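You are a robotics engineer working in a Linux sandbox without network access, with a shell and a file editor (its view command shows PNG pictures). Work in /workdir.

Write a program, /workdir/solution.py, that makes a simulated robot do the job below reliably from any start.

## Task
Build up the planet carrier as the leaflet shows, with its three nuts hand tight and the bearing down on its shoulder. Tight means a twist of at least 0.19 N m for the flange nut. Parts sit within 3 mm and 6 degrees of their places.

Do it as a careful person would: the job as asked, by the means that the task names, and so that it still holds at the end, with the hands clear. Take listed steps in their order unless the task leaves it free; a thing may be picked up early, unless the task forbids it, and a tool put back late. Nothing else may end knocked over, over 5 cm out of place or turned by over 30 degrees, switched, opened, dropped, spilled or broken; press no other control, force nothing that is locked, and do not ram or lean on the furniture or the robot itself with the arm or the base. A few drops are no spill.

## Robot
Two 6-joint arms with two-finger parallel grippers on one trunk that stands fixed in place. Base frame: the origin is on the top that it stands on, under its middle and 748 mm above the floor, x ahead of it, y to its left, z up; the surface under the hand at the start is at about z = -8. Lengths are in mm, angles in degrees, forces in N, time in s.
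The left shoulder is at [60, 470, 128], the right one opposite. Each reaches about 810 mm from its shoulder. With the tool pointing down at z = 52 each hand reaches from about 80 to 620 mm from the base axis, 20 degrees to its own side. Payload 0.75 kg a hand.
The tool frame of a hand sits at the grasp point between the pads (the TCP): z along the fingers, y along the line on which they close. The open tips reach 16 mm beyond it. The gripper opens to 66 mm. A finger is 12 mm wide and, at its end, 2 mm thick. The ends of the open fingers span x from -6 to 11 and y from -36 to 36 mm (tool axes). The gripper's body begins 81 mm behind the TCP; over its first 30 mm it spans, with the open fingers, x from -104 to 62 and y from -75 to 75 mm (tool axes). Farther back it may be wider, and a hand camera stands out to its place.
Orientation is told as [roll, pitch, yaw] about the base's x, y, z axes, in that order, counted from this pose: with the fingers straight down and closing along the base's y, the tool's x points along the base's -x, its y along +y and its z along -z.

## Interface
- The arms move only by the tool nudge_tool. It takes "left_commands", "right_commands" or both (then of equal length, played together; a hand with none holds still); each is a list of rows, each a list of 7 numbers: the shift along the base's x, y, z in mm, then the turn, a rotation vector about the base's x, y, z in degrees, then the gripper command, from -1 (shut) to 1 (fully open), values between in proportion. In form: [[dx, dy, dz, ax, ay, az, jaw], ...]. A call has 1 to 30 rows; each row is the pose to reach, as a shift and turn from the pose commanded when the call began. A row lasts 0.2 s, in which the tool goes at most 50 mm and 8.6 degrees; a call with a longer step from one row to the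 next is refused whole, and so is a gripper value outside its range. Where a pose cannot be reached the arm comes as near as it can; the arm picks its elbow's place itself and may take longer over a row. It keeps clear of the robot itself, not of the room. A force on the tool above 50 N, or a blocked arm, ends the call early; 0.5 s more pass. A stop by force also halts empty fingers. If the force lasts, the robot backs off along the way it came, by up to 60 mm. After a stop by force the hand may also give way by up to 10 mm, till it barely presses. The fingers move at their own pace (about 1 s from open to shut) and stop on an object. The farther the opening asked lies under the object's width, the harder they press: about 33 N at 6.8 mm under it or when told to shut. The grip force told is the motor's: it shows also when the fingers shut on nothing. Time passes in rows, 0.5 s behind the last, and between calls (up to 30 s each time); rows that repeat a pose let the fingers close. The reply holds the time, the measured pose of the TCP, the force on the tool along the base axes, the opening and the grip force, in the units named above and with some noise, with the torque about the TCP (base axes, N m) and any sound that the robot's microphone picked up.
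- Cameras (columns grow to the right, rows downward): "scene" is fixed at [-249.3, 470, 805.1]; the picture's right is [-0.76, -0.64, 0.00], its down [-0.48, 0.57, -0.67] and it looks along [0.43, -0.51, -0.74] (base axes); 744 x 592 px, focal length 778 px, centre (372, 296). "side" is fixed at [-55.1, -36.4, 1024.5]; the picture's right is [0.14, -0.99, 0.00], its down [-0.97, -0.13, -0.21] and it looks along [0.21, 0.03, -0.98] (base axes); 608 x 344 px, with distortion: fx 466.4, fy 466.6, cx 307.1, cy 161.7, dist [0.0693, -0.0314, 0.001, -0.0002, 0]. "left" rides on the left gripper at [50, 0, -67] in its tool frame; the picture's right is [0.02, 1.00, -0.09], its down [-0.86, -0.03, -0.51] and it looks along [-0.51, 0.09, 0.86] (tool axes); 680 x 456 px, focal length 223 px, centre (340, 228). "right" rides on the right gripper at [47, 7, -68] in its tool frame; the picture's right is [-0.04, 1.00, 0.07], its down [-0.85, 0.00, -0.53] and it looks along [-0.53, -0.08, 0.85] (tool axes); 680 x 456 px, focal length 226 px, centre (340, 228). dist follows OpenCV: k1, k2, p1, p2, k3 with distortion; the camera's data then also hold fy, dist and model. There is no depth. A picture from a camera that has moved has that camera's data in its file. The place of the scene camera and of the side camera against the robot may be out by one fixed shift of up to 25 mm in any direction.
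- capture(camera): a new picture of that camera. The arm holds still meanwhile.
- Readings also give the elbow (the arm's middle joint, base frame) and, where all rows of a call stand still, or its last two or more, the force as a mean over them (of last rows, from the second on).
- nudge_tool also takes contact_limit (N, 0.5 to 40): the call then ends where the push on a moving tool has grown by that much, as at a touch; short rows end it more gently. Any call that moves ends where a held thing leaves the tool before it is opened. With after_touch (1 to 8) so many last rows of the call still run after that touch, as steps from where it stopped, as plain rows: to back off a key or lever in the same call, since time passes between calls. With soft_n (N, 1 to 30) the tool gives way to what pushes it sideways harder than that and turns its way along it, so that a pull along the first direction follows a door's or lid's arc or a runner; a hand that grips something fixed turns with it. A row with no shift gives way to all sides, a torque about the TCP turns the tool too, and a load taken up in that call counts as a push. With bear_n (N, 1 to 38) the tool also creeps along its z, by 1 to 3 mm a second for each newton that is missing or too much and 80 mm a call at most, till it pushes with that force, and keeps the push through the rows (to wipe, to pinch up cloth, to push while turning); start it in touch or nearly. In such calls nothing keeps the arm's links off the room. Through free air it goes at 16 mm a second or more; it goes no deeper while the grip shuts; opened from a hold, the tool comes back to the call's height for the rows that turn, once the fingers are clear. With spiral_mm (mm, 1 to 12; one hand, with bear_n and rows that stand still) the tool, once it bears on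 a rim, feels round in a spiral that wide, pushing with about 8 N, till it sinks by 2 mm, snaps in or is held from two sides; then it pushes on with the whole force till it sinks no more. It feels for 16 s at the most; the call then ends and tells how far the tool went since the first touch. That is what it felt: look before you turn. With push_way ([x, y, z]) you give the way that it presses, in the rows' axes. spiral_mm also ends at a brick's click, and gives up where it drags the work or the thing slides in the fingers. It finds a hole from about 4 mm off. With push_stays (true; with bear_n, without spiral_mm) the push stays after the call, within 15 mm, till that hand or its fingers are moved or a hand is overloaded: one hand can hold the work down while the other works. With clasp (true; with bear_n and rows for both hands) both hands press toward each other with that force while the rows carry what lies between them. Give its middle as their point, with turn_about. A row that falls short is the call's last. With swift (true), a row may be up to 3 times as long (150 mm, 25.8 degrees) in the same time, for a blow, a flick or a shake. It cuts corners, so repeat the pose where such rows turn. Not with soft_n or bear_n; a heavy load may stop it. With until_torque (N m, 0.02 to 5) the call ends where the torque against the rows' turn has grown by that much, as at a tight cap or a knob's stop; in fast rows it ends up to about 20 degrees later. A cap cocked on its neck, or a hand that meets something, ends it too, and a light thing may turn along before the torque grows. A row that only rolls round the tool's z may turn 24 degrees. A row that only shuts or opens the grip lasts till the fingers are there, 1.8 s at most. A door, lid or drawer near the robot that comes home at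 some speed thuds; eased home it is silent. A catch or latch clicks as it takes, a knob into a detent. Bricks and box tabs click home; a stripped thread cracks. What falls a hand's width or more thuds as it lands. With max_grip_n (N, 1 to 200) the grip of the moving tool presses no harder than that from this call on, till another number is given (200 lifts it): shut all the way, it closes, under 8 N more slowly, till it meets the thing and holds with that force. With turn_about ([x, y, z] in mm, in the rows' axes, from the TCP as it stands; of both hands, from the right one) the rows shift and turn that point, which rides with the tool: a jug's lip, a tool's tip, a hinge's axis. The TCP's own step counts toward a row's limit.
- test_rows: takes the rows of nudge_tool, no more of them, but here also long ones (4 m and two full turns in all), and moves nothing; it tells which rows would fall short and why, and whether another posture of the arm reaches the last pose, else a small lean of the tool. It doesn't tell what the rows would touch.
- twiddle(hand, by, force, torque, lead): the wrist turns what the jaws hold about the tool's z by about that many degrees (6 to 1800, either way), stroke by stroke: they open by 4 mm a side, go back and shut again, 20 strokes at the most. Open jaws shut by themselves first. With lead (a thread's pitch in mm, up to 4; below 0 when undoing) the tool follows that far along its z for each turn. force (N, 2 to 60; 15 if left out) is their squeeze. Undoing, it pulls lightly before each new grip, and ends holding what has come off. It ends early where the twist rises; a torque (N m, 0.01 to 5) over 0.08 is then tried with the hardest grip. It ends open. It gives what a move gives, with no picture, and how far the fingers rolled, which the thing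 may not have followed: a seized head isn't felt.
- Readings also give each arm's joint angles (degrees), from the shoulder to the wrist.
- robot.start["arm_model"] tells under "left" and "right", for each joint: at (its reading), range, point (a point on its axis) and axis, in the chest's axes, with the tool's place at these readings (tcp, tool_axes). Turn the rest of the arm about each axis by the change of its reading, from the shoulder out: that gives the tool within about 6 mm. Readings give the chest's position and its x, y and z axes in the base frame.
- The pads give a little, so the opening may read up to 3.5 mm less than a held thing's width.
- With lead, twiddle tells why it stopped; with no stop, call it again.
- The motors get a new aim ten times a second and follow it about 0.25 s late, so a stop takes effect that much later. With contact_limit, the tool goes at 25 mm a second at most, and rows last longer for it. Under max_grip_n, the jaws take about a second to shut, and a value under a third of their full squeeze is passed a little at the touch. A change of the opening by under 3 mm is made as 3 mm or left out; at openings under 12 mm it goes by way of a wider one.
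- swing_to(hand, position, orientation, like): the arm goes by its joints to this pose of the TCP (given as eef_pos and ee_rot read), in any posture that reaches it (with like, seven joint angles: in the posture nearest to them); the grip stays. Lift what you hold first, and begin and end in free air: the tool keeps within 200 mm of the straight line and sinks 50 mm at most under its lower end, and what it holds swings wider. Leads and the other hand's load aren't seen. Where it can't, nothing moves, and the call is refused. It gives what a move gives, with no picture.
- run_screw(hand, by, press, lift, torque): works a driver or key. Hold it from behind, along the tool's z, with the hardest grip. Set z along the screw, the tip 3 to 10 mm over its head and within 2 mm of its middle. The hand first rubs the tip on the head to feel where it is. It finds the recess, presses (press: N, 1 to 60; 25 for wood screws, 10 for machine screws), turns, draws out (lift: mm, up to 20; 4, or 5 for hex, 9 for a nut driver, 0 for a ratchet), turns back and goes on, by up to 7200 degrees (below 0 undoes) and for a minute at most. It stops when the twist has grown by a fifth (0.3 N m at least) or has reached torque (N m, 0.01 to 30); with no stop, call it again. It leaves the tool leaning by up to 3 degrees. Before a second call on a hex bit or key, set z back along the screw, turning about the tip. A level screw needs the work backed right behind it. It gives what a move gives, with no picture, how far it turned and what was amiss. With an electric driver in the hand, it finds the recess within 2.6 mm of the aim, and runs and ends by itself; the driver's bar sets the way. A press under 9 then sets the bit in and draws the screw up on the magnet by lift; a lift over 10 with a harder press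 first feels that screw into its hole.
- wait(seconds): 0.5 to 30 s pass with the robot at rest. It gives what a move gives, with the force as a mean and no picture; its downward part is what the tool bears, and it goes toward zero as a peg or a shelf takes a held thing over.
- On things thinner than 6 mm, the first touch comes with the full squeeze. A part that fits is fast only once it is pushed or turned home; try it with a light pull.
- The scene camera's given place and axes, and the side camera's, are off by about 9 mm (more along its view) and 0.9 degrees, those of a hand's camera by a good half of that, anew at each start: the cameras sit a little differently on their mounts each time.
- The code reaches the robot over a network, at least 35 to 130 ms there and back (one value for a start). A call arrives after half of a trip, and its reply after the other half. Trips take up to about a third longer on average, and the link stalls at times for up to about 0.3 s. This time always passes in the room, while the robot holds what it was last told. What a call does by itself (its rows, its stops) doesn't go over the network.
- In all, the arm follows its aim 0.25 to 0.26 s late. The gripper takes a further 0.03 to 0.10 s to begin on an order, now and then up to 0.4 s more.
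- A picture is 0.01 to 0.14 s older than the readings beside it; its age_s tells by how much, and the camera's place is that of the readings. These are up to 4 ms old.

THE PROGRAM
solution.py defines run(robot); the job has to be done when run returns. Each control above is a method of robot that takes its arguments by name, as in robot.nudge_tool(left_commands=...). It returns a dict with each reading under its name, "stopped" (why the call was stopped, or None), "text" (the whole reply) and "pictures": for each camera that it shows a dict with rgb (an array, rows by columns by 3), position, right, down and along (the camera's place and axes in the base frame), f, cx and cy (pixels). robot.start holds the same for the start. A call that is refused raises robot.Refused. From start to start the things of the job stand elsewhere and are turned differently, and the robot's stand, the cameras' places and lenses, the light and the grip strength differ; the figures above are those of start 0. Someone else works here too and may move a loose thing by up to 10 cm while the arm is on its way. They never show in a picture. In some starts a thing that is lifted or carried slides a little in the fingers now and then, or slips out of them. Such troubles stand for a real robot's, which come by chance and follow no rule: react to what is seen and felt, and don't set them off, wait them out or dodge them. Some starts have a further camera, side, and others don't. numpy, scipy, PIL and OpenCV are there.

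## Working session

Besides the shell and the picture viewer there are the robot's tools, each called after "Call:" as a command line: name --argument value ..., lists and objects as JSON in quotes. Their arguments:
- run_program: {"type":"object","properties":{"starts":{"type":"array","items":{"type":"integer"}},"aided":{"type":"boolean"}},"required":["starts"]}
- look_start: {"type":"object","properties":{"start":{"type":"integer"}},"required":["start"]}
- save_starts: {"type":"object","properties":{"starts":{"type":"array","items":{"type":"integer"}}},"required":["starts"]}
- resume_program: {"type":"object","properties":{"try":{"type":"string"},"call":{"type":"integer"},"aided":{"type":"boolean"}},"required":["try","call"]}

Start 0 reads:
time_s: 0.0
left_eef_pos: [375.9, 180.6, 205.1]
left_ee_rot: [0.9, 1.0, -0.3]
left_ft_force: [0.3, -0.9, 0.3]
left_torque: [-0.01, 0.0, -0.02]
left_opening: 65.9
left_grasp_force: 0.1
left_joint angles: [42.5, 14.5, 0.0, 75.3, 0.0, 91.6, 42.2]
left_elbow: [158.0, 380.0, 404.1]
right_eef_pos: [345.5, -60.0, 204.0]
right_ee_rot: [-1.1, 0.8, 0.4]
right_ft_force: [0.0, 0.1, 0.2]
right_torque: [0.02, 0.02, 0.02]
right_opening: 65.9
right_grasp_force: 0.1
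right_joint angles: [55.1, 31.9, 0.0, 48.0, 0.1, 101.4, 54.6]
right_elbow: [178.9, -299.0, 350.9]
chest position: [0.0, -0.2, 128.0]
chest axes: [[1.0, -0.0004, 0.0], [0.0004, 1.0, 0.0], [0.0, 0.0, 1.0]]
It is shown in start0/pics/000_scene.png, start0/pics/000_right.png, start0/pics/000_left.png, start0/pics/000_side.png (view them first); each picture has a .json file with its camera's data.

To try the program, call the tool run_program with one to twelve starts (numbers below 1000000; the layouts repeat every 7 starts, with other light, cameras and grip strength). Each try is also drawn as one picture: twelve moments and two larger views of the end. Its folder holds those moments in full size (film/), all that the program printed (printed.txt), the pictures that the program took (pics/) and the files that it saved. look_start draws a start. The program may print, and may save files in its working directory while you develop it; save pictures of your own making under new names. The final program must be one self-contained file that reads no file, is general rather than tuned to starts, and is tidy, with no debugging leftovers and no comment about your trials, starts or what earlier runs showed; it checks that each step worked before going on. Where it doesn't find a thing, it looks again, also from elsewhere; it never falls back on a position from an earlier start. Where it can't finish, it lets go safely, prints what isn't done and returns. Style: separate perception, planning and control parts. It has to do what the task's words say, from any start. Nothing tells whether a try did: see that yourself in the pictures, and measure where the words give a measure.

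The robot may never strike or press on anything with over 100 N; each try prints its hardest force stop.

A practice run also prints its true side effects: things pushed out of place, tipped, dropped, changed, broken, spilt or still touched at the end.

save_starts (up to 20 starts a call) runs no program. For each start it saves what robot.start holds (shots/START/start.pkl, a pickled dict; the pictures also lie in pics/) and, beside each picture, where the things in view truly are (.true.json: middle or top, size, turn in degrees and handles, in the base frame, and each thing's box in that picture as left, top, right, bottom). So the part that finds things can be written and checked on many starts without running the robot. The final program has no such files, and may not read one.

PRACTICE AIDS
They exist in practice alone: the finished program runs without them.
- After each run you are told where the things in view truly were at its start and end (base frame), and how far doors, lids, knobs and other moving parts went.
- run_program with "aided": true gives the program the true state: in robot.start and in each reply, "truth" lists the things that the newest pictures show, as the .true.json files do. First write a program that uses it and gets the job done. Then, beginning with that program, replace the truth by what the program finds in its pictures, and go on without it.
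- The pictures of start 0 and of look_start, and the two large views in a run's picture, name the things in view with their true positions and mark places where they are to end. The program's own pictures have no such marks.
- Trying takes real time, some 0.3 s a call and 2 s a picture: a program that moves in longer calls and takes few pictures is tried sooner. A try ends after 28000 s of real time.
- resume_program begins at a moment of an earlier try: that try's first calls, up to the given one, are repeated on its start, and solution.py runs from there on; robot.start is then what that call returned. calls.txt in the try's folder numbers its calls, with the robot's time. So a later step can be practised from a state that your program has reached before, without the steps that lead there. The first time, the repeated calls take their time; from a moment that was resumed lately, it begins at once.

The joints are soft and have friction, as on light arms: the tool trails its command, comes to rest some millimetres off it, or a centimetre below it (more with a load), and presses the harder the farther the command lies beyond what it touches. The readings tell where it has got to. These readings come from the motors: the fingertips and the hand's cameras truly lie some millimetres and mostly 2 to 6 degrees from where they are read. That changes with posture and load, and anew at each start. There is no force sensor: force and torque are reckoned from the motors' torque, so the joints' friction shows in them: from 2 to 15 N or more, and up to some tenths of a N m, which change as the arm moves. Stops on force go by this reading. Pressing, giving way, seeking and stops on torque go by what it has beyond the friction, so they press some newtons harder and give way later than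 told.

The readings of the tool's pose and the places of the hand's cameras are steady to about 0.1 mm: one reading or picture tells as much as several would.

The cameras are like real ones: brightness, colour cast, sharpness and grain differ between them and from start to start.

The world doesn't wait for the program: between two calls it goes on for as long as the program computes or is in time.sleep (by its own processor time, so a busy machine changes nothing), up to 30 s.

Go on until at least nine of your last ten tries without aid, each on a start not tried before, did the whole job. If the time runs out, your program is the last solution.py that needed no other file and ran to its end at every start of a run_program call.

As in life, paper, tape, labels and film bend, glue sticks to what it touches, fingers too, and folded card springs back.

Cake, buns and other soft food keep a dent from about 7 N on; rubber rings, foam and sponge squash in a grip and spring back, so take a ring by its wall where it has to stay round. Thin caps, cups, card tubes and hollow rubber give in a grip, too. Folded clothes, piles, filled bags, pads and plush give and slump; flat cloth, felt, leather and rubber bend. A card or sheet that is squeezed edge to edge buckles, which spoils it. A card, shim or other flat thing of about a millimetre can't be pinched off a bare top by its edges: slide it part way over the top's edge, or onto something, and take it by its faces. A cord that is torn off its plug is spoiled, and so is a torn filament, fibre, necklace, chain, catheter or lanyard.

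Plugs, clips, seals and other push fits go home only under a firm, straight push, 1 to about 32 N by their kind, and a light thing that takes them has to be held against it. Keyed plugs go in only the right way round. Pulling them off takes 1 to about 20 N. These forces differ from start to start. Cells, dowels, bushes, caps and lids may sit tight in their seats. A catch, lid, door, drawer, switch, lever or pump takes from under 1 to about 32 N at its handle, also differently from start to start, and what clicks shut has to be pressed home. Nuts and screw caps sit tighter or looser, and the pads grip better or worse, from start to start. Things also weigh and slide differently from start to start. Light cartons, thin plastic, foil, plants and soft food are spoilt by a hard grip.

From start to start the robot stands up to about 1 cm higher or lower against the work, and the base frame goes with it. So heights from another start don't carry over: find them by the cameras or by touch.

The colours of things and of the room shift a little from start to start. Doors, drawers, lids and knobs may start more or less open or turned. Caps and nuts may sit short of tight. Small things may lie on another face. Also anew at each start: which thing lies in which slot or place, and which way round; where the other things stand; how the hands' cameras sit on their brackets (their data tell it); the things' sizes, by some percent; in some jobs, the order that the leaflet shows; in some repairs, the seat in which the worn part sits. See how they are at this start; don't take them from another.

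```bash
cd /workdir && ls -laR . | head -50 && cat start0/pics/*.json; nproc; python3 -V
```

```text
.:
total 16
drwxr-xr-x  4 agent agent 4096 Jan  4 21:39 .
drwxr-xr-x 22 root  root  4096 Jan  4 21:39 ..
drwxr-xr-x  2 agent agent 4096 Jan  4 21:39 pics
drwxr-xr-x  3 agent agent 4096 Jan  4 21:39 start0

./pics:
total 8
drwxr-xr-x 2 agent agent 4096 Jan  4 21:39 .
drwxr-xr-x 4 agent agent 4096 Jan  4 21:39 ..

./start0:
total 12
drwxr-xr-x 3 agent agent 4096 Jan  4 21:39 .
drwxr-xr-x 4 agent agent 4096 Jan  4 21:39 ..
drwxr-xr-x 2 agent agent 4096 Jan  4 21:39 pics

./start0/pics:
total 1960
drwxr-xr-x 2 agent agent   4096 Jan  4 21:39 .
drwxr-xr-x 3 agent agent   4096 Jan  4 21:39 ..
-rw-r--r-- 1 agent agent    195 Jan  1  1970 000_left.json
-rw-r--r-- 1 agent agent 432337 Jan  1  1970 000_left.png
-rw-r--r-- 1 agent agent    196 Jan  1  1970 000_right.json
-rw-r--r-- 1 agent agent 413389 Jan  1  1970 000_right.png
-rw-r--r-- 1 agent agent    197 Jan  1  1970 000_scene.json
-rw-r--r-- 1 agent agent 787568 Jan  1  1970 000_scene.png
-rw-r--r-- 1 agent agent    273 Jan  1  1970 000_side.json
-rw-r--r-- 1 agent agent 341791 Jan  1  1970 000_side.png
{"position": [327.7, 180.6, 273.0], "right": [-0.0108, 0.9945, 0.1043], "down": [0.8711, -0.0418, 0.4894], "along": [0.491, 0.0962, -0.8658], "f": 223.4, "cx": 340.0, "cy": 228.0, "age_s": 0.079}{"position": [299.3, -51.5, 273.4], "right": [0.0353, 0.9951, -0.0916], "down": [0.8563, 0.0172, 0.5162], "along": [0.5153, -0.0967, -0.8516], "f": 225.8, "cx": 340.0, "cy": 228.0, "age_s": 0.086}{"position": [-249.3, 470.0, 805.1], "right": [-0.7643, -0.6448, 0.0], "down": [-0.4782, 0.5668, -0.6708], "along": [0.4326, -0.5127, -0.7416], "f": 777.5, "cx": 372.0, "cy": 296.0, "age_s": 0.075}{"position": [-55.1, -36.4, 1024.5], "right":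 [0.135, -0.9908, 0.0], "down": [-0.9692, -0.1321, -0.2078], "along": [0.2059, 0.0281, -0.9782], "f": 466.4, "cx": 307.1, "cy": 161.7, "fy": 466.6, "dist": [0.0693, -0.0314, 0.001, -0.0002, 0], "model": "radial", "age_s": 0.079}2
Python 3.13.15
```

View /workdir/start0/pics/000_scene.png

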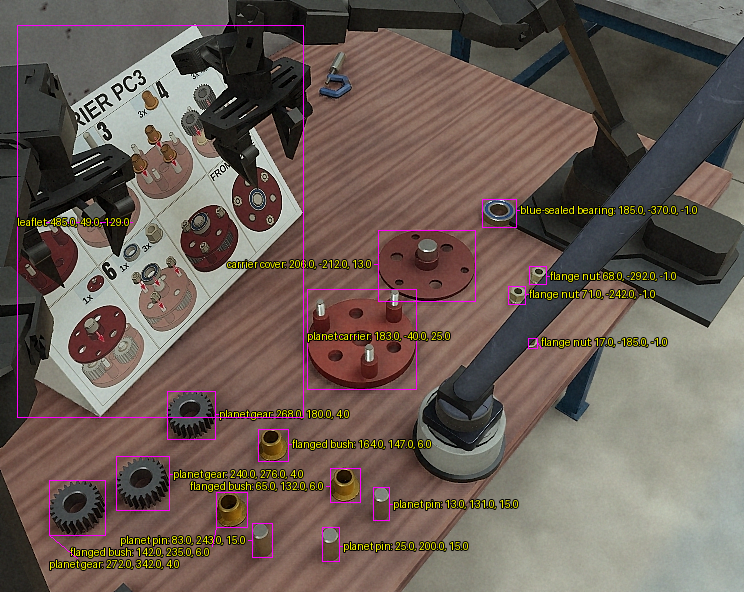

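View /workdir/start0/pics/000_right.png

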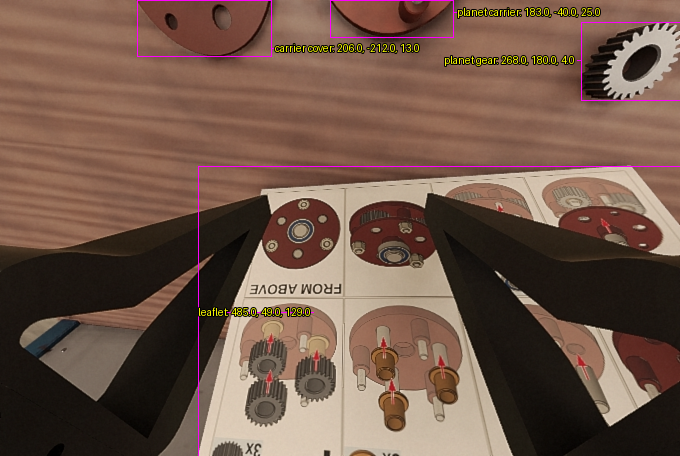

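View /workdir/start0/pics/000_left.png

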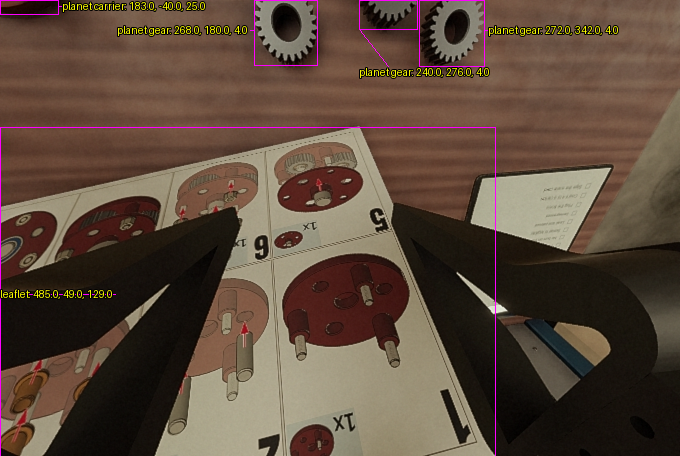

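View /workdir/start0/pics/000_side.png

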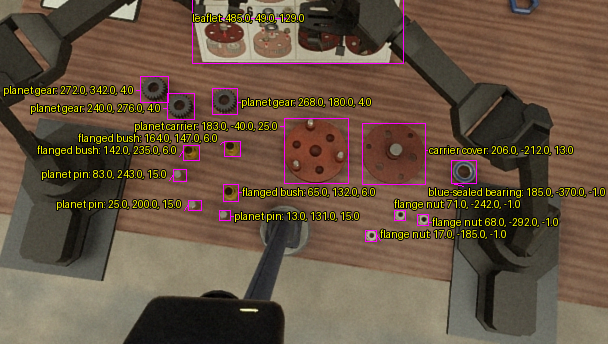

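Call:
save_starts --starts '[0,1,2,3,4,5,6,7,8,9,10,11,12,13,14,15,16,17,18,19]'

```text
shots/0: start.pkl, pics/000_scene.true.json, pics/000_right.true.json, pics/000_left.true.json, pics/000_side.true.json
shots/1: start.pkl, pics/000_scene.true.json, pics/000_right.true.json, pics/000_left.true.json, pics/000_side.true.json
shots/2: start.pkl, pics/000_scene.true.json, pics/000_right.true.json, pics/000_left.true.json, pics/000_side.true.json
shots/3: start.pkl, pics/000_scene.true.json, pics/000_right.true.json, pics/000_left.true.json, pics/000_side.true.json
shots/4: start.pkl, pics/000_scene.true.json, pics/000_right.true.json, pics/000_left.true.json, pics/000_side.true.json
shots/5: start.pkl, pics/000_scene.true.json, pics/000_right.true.json, pics/000_left.true.json, pics/000_side.true.json
shots/6: start.pkl, pics/000_scene.true.json, pics/000_right.true.json, pics/000_left.true.json, pics/000_side.true.json
shots/7: start.pkl, pics/000_scene.true.json, pics/000_right.true.json, pics/000_left.true.json, pics/000_side.true.json
shots/8: start.pkl, pics/000_scene.true.json, pics/000_right.true.json, pics/000_left.true.json, pics/000_side.true.json
shots/9: start.pkl, pics/000_scene.true.json, pics/000_right.true.json, pics/000_left.true.json, pics/000_side.true.json
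shots/10: start.pkl, pics/000_scene.true.json, pics/000_right.true.json, pics/000_left.true.json, pics/000_side.true.json
shots/11: start.pkl, pics/000_scene.true.json, pics/000_right.true.json, pics/000_left.true.json, pics/000_side.true.json
shots/12: start.pkl, pics/000_scene.true.json, pics/000_right.true.json, pics/000_left.true.json, pics/000_side.true.json
shots/13: start.pkl, pics/000_scene.true.json, pics/000_right.true.json, pics/000_left.true.json, pics/000_side.true.json
shots/14: start.pkl, pics/000_scene.true.json, pics/000_right.true.json, pics/000_left.true.json, pics/000_side.true.json
shots/15: start.pkl, pics/000_scene.true.json, pics/000_right.true.json, pics/000_left.true.json, pics/000_side.true.json
shots/16: start.pkl, pics/000_scene.true.json, pics/000_right.true.json, pics/000_left.true.json, pics/000_side.true.json
shots/17: start.pkl, pics/000_scene.true.json, pics/000_right.true.json, pics/000_left.true.json, pics/000_side.true.json
shots/18: start.pkl, pics/000_scene.true.json, pics/000_right.true.json, pics/000_left.true.json, pics/000_side.true.json
shots/19: start.pkl, pics/000_scene.true.json, pics/000_right.true.json, pics/000_left.true.json, pics/000_side.true.json
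```

Call:
look_start --start 1

```text
time_s: 0.0
left_eef_pos: [287.0, 12.0, 206.8]
left_ee_rot: [1.2, 0.6, -0.5]
left_ft_force: [-0.4, -0.8, 0.4]
left_torque: [0.02, 0.02, 0.0]
left_opening: 65.9
left_grasp_force: 0.0
left_joint angles: [63.6, 36.0, 0.0, 40.4, 0.1, 105.0, 63.1]
left_elbow: [160.1, 269.0, 336.1]
right_eef_pos: [387.9, -330.4, 235.6]
right_ee_rot: [-0.6, 1.2, 0.1]
right_ft_force: [0.4, 0.0, 0.4]
right_torque: [-0.04, -0.02, -0.02]
right_opening: 65.9
right_grasp_force: 0.0
right_joint angles: [23.1, 0.3, 0.0, 88.3, -0.1, 92.8, 22.9]
right_elbow: [116.1, -446.0, 428.0]
chest position: [-0.0, -0.1, 128.1]
chest axes: [[1.0, -0.0004, 0.0], [0.0004, 1.0, 0.0], [0.0, 0.0, 1.0]]
pictures: runs/002_start1/pics/000_scene.png, runs/002_start1/pics/000_right.png, runs/002_start1/pics/000_left.png, runs/002_start1/pics/000_side.png
```

```bash
cd /workdir && cat shots/0/pics/000_scene.true.json; echo; python3 -c "
import pickle,pprint
s=pickle.load(open('shots/0/start.pkl','rb'))
for k,v in s.items():
    if k=='pictures':
        for c,p in v.items(): print(c,{a:(b.shape if hasattr(b,'shape') else b) for a,b in p.items()})
    else: print(k, repr(v))
"; ls shots/0/pics; pip list 2>/dev/null; free -g
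```

```text
{"time_s": 0.0, "things": [{"name": "planet pin", "centre": [13.0, 131.0, 15.0], "size": [17.0, 17.0, 46.0], "yaw": -48.0, "tilt": 0, "foot_top_z": [-8.0, 39.0], "box": [373, 487, 389, 520]}, {"name": "flanged bush", "centre": [65.0, 132.0, 6.0], "size": [34.0, 34.0, 26.0], "yaw": -73.0, "tilt": 0, "foot_top_z": [-8.0, 19.0], "box": [330, 468, 360, 502]}, {"name": "planet gear", "centre": [268.0, 180.0, 4.0], "size": [53.0, 53.0, 24.0], "yaw": -90.0, "tilt": 0, "foot_top_z": [-8.0, 16.0], "box": [167, 391, 215, 439]}, {"name": "planet pin", "centre": [25.0, 200.0, 15.0], "size": [17.0, 17.0, 46.0], "yaw": -117.0, "tilt": 0, "foot_top_z": [-8.0, 39.0], "box": [322, 527, 339, 561]}, {"name": "flanged bush", "centre": [164.0, 147.0, 6.0], "size": [34.0, 34.0, 26.0], "yaw": -113.0, "tilt": 0, "foot_top_z": [-8.0, 19.0], "box": [258, 429, 288, 461]}, {"name": "planet gear", "centre": [240.0, 276.0, 4.0], "size": [53.0, 53.0, 24.0], "yaw": -117.0, "tilt": 0, "foot_top_z": [-8.0, 16.0], "box": [116, 456, 169, 510]}, {"name": "planet pin", "centre": [83.0, 243.0, 15.0], "size": [17.0, 17.0, 46.0], "yaw": -98.0, "tilt": 0, "foot_top_z": [-8.0, 39.0], "box": [252, 523, 272, 557]}, {"name": "flanged bush", "centre": [142.0, 235.0, 6.0], "size": [34.0, 34.0, 26.0], "yaw": -108.0, "tilt": 0, "foot_top_z": [-8.0, 19.0], "box": [216, 492, 247, 527]}, {"name": "planet gear", "centre": [272.0, 342.0, 4.0], "size": [53.0, 53.0, 24.0], "yaw": -28.0, "tilt": 0, "foot_top_z": [-8.0, 16.0], "box": [49, 480, 105, 535]}, {"name": "carrier cover", "centre": [206.0, -212.0, 13.0], "size": [140.0, 140.0, 42.0], "yaw": -66.0, "tilt": 0, "foot_top_z": [-8.0, 34.0], "box": [378, 230, 475, 301]}, {"name": "blue-sealed bearing", "centre": [185.0, -370.0, -1.0], "size": [51.0, 51.0, 13.0],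 "yaw": -119.0, "tilt": 0, "foot_top_z": [-8.0, 5.0], "box": [482, 199, 516, 227]}, {"name": "flange nut", "centre": [17.0, -185.0, -1.0], "size": [24.0, 24.0, 14.0], "yaw": -105.0, "tilt": 0, "foot_top_z": [-8.0, 6.0], "box": [528, 338, 537, 348]}, {"name": "flange nut", "centre": [71.0, -242.0, -1.0], "size": [24.0, 24.0, 14.0], "yaw": -97.0, "tilt": 0, "foot_top_z": [-8.0, 6.0], "box": [508, 286, 525, 304]}, {"name": "flange nut", "centre": [68.0, -292.0, -1.0], "size": [24.0, 24.0, 14.0], "yaw": -85.0, "tilt": 0, "foot_top_z": [-8.0, 6.0], "box": [529, 266, 546, 284]}, {"name": "leaflet", "centre": [485.0, 49.0, 129.0], "size": [433.0, 198.0, 273.0], "yaw": -82.0, "tilt": 0, "foot_top_z": [-8.0, 266.0], "box": [17, 25, 303, 417]}, {"name": "planet carrier", "centre": [183.0, -40.0, 25.0], "size": [142.0, 142.0, 66.0], "yaw": -130.0, "tilt": 0, "foot_top_z": [-8.0, 58.0], "box": [307, 289, 416, 389]}]}
stopped None
text 'time_s: 0.0\nleft_eef_pos: [375.9, 180.6, 205.1]\nleft_ee_rot: [0.9, 1.0, -0.3]\nleft_ft_force: [0.3, -0.9, 0.3]\nleft_torque: [-0.01, 0.0, -0.02]\nleft_opening: 65.9\nleft_grasp_force: 0.1\nleft_joint angles: [42.5, 14.5, 0.0, 75.3, 0.0, 91.6, 42.2]\nleft_elbow: [158.0, 380.0, 404.1]\nright_eef_pos: [345.5, -60.0, 204.0]\nright_ee_rot: [-1.1, 0.8, 0.4]\nright_ft_force: [0.0, 0.1, 0.2]\nright_torque: [0.02, 0.02, 0.02]\nright_opening: 65.9\nright_grasp_force: 0.1\nright_joint angles: [55.1, 31.9, 0.0, 48.0, 0.1, 101.4, 54.6]\nright_elbow: [178.9, -299.0, 350.9]\nchest position: [0.0, -0.2, 128.0]\nchest axes: [[1.0, -0.0004, 0.0], [0.0004, 1.0, 0.0], [0.0, 0.0, 1.0]]'
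time_s 0.0
left_eef_pos [375.9, 180.6, 205.1]
left_ee_rot [0.9, 1.0, -0.3]
left_ft_force [0.3, -0.9, 0.3]
left_torque [-0.01, 0.0, -0.02]
left_opening 65.9
left_grasp_force 0.1
left_joint angles [42.5, 14.5, 0.0, 75.3, 0.0, 91.6, 42.2]
left_elbow [158.0, 380.0, 404.1]
right_eef_pos [345.5, -60.0, 204.0]
right_ee_rot [-1.1, 0.8, 0.4]
right_ft_force [0.0, 0.1, 0.2]
right_torque [0.02, 0.02, 0.02]
right_opening 65.9
right_grasp_force 0.1
right_joint angles [55.1, 31.9, 0.0, 48.0, 0.1, 101.4, 54.6]
right_elbow [178.9, -299.0, 350.9]
chest position [0.0, -0.2, 128.0]
chest axes [[1.0, -0.0004, 0.0], [0.0004, 1.0, 0.0], [0.0, 0.0, 1.0]]
scene {'position': (3,), 'right': (3,), 'down': (3,), 'along': (3,), 'f': 777.5, 'cx': 372.0, 'cy': 296.0, 'age_s': 0.075, 'rgb': (592, 744, 3)}
right {'position': (3,), 'right': (3,), 'down': (3,), 'along': (3,), 'f': 225.8, 'cx': 340.0, 'cy': 228.0, 'age_s': 0.086, 'rgb': (456, 680, 3)}
left {'position': (3,), 'right': (3,), 'down': (3,), 'along': (3,), 'f': 223.4, 'cx': 340.0, 'cy': 228.0, 'age_s': 0.079, 'rgb': (456, 680, 3)}
side {'position': (3,), 'right': (3,), 'down': (3,), 'along': (3,), 'f': 466.4, 'cx': 307.1, 'cy': 161.7, 'fy': 466.6, 'dist': (5,), 'model': 'radial', 'age_s': 0.079, 'rgb': (344, 608, 3)}
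arm_model {'left': {'at': [42.47, 14.49, 0.01, 75.26, 0.04, 91.59, 42.18], 'range': [[-175.0, 175.0], [-104.0, 70.0], [0.0, 0.0], [2.0, 178.0], [-175.0, 175.0], [-105.0, 126.0], [-175.0, 175.0]], 'point': [[60.0, 470.0, -48.0], [60.0, 470.0, 0.0], [60.0, 470.0, 0.0], [157.9, 380.4, 275.6], [305.4, 245.4, 276.5], [379.2, 177.8, 276.9], [377.3, 179.4, 172.2]], 'axis': [[0.0, 0.0, -1.0], [0.6752, 0.7377, 0.0], [0.0, 0.0, 0.0], [0.6752, 0.7377, 0.0], [-0.7377, 0.6752, -0.0044], [0.6752, 0.7377, -0.0008], [0.0178, -0.0152, 0.9997]], 'slides': [False, False, False, False, False, False, False], 'tcp': [375.7, 180.9, 77.2], 'tool_axes': [[-0.9998, 0.0041, 0.0171], [0.0044, 0.9999, 0.0152], [-0.017, 0.0152, -0.9997]]}, 'right': {'at': [55.13, 31.89, 0.0, 48.05, 0.06, 101.44, 54.63], 'range': [[-175.0, 175.0], [-104.0, 70.0], [0.0, 0.0], [2.0, 178.0], [-175.0, 175.0], [-105.0, 126.0], [-175.0, 175.0]], 'point': [[60.0, -470.0, -48.0], [60.0, -470.0, 0.0], [60.0, -470.0, 0.0], [179.5, -298.5, 223.3], [292.1, -136.9, 258.3], [348.4, -56.1, 275.7], [346.8, -58.1, 171.0]], 'axis': [[0.0, 0.0, 1.0], [-0.8205, 0.5717, 0.0], [0.0, 0.0, 0.0], [-0.8205, 0.5717, 0.0], [0.5629, 0.8079, 0.1748], [-0.8206, 0.5715, 0.0011], [-0.0146, -0.019, -0.9997]], 'slides': [False, False, False, False, False, False, False], 'tcp': [345.5, -59.9, 76.0], 'tool_axes': [[-0.9999, -0.0081, 0.0139], [-0.0083, 0.9998, -0.0189], [-0.0138, -0.019, -0.9997]]}}
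000_left.json
000_left.png
000_left.true.json
000_right.json
000_right.png
000_right.true.json
000_scene.json
000_scene.png
000_scene.true.json
000_side.json
000_side.png
000_side.true.json
               total        used        free      shared  buff/cache   available
Mem:               3           0           3           0           0           3
Swap:              0           0           0
```

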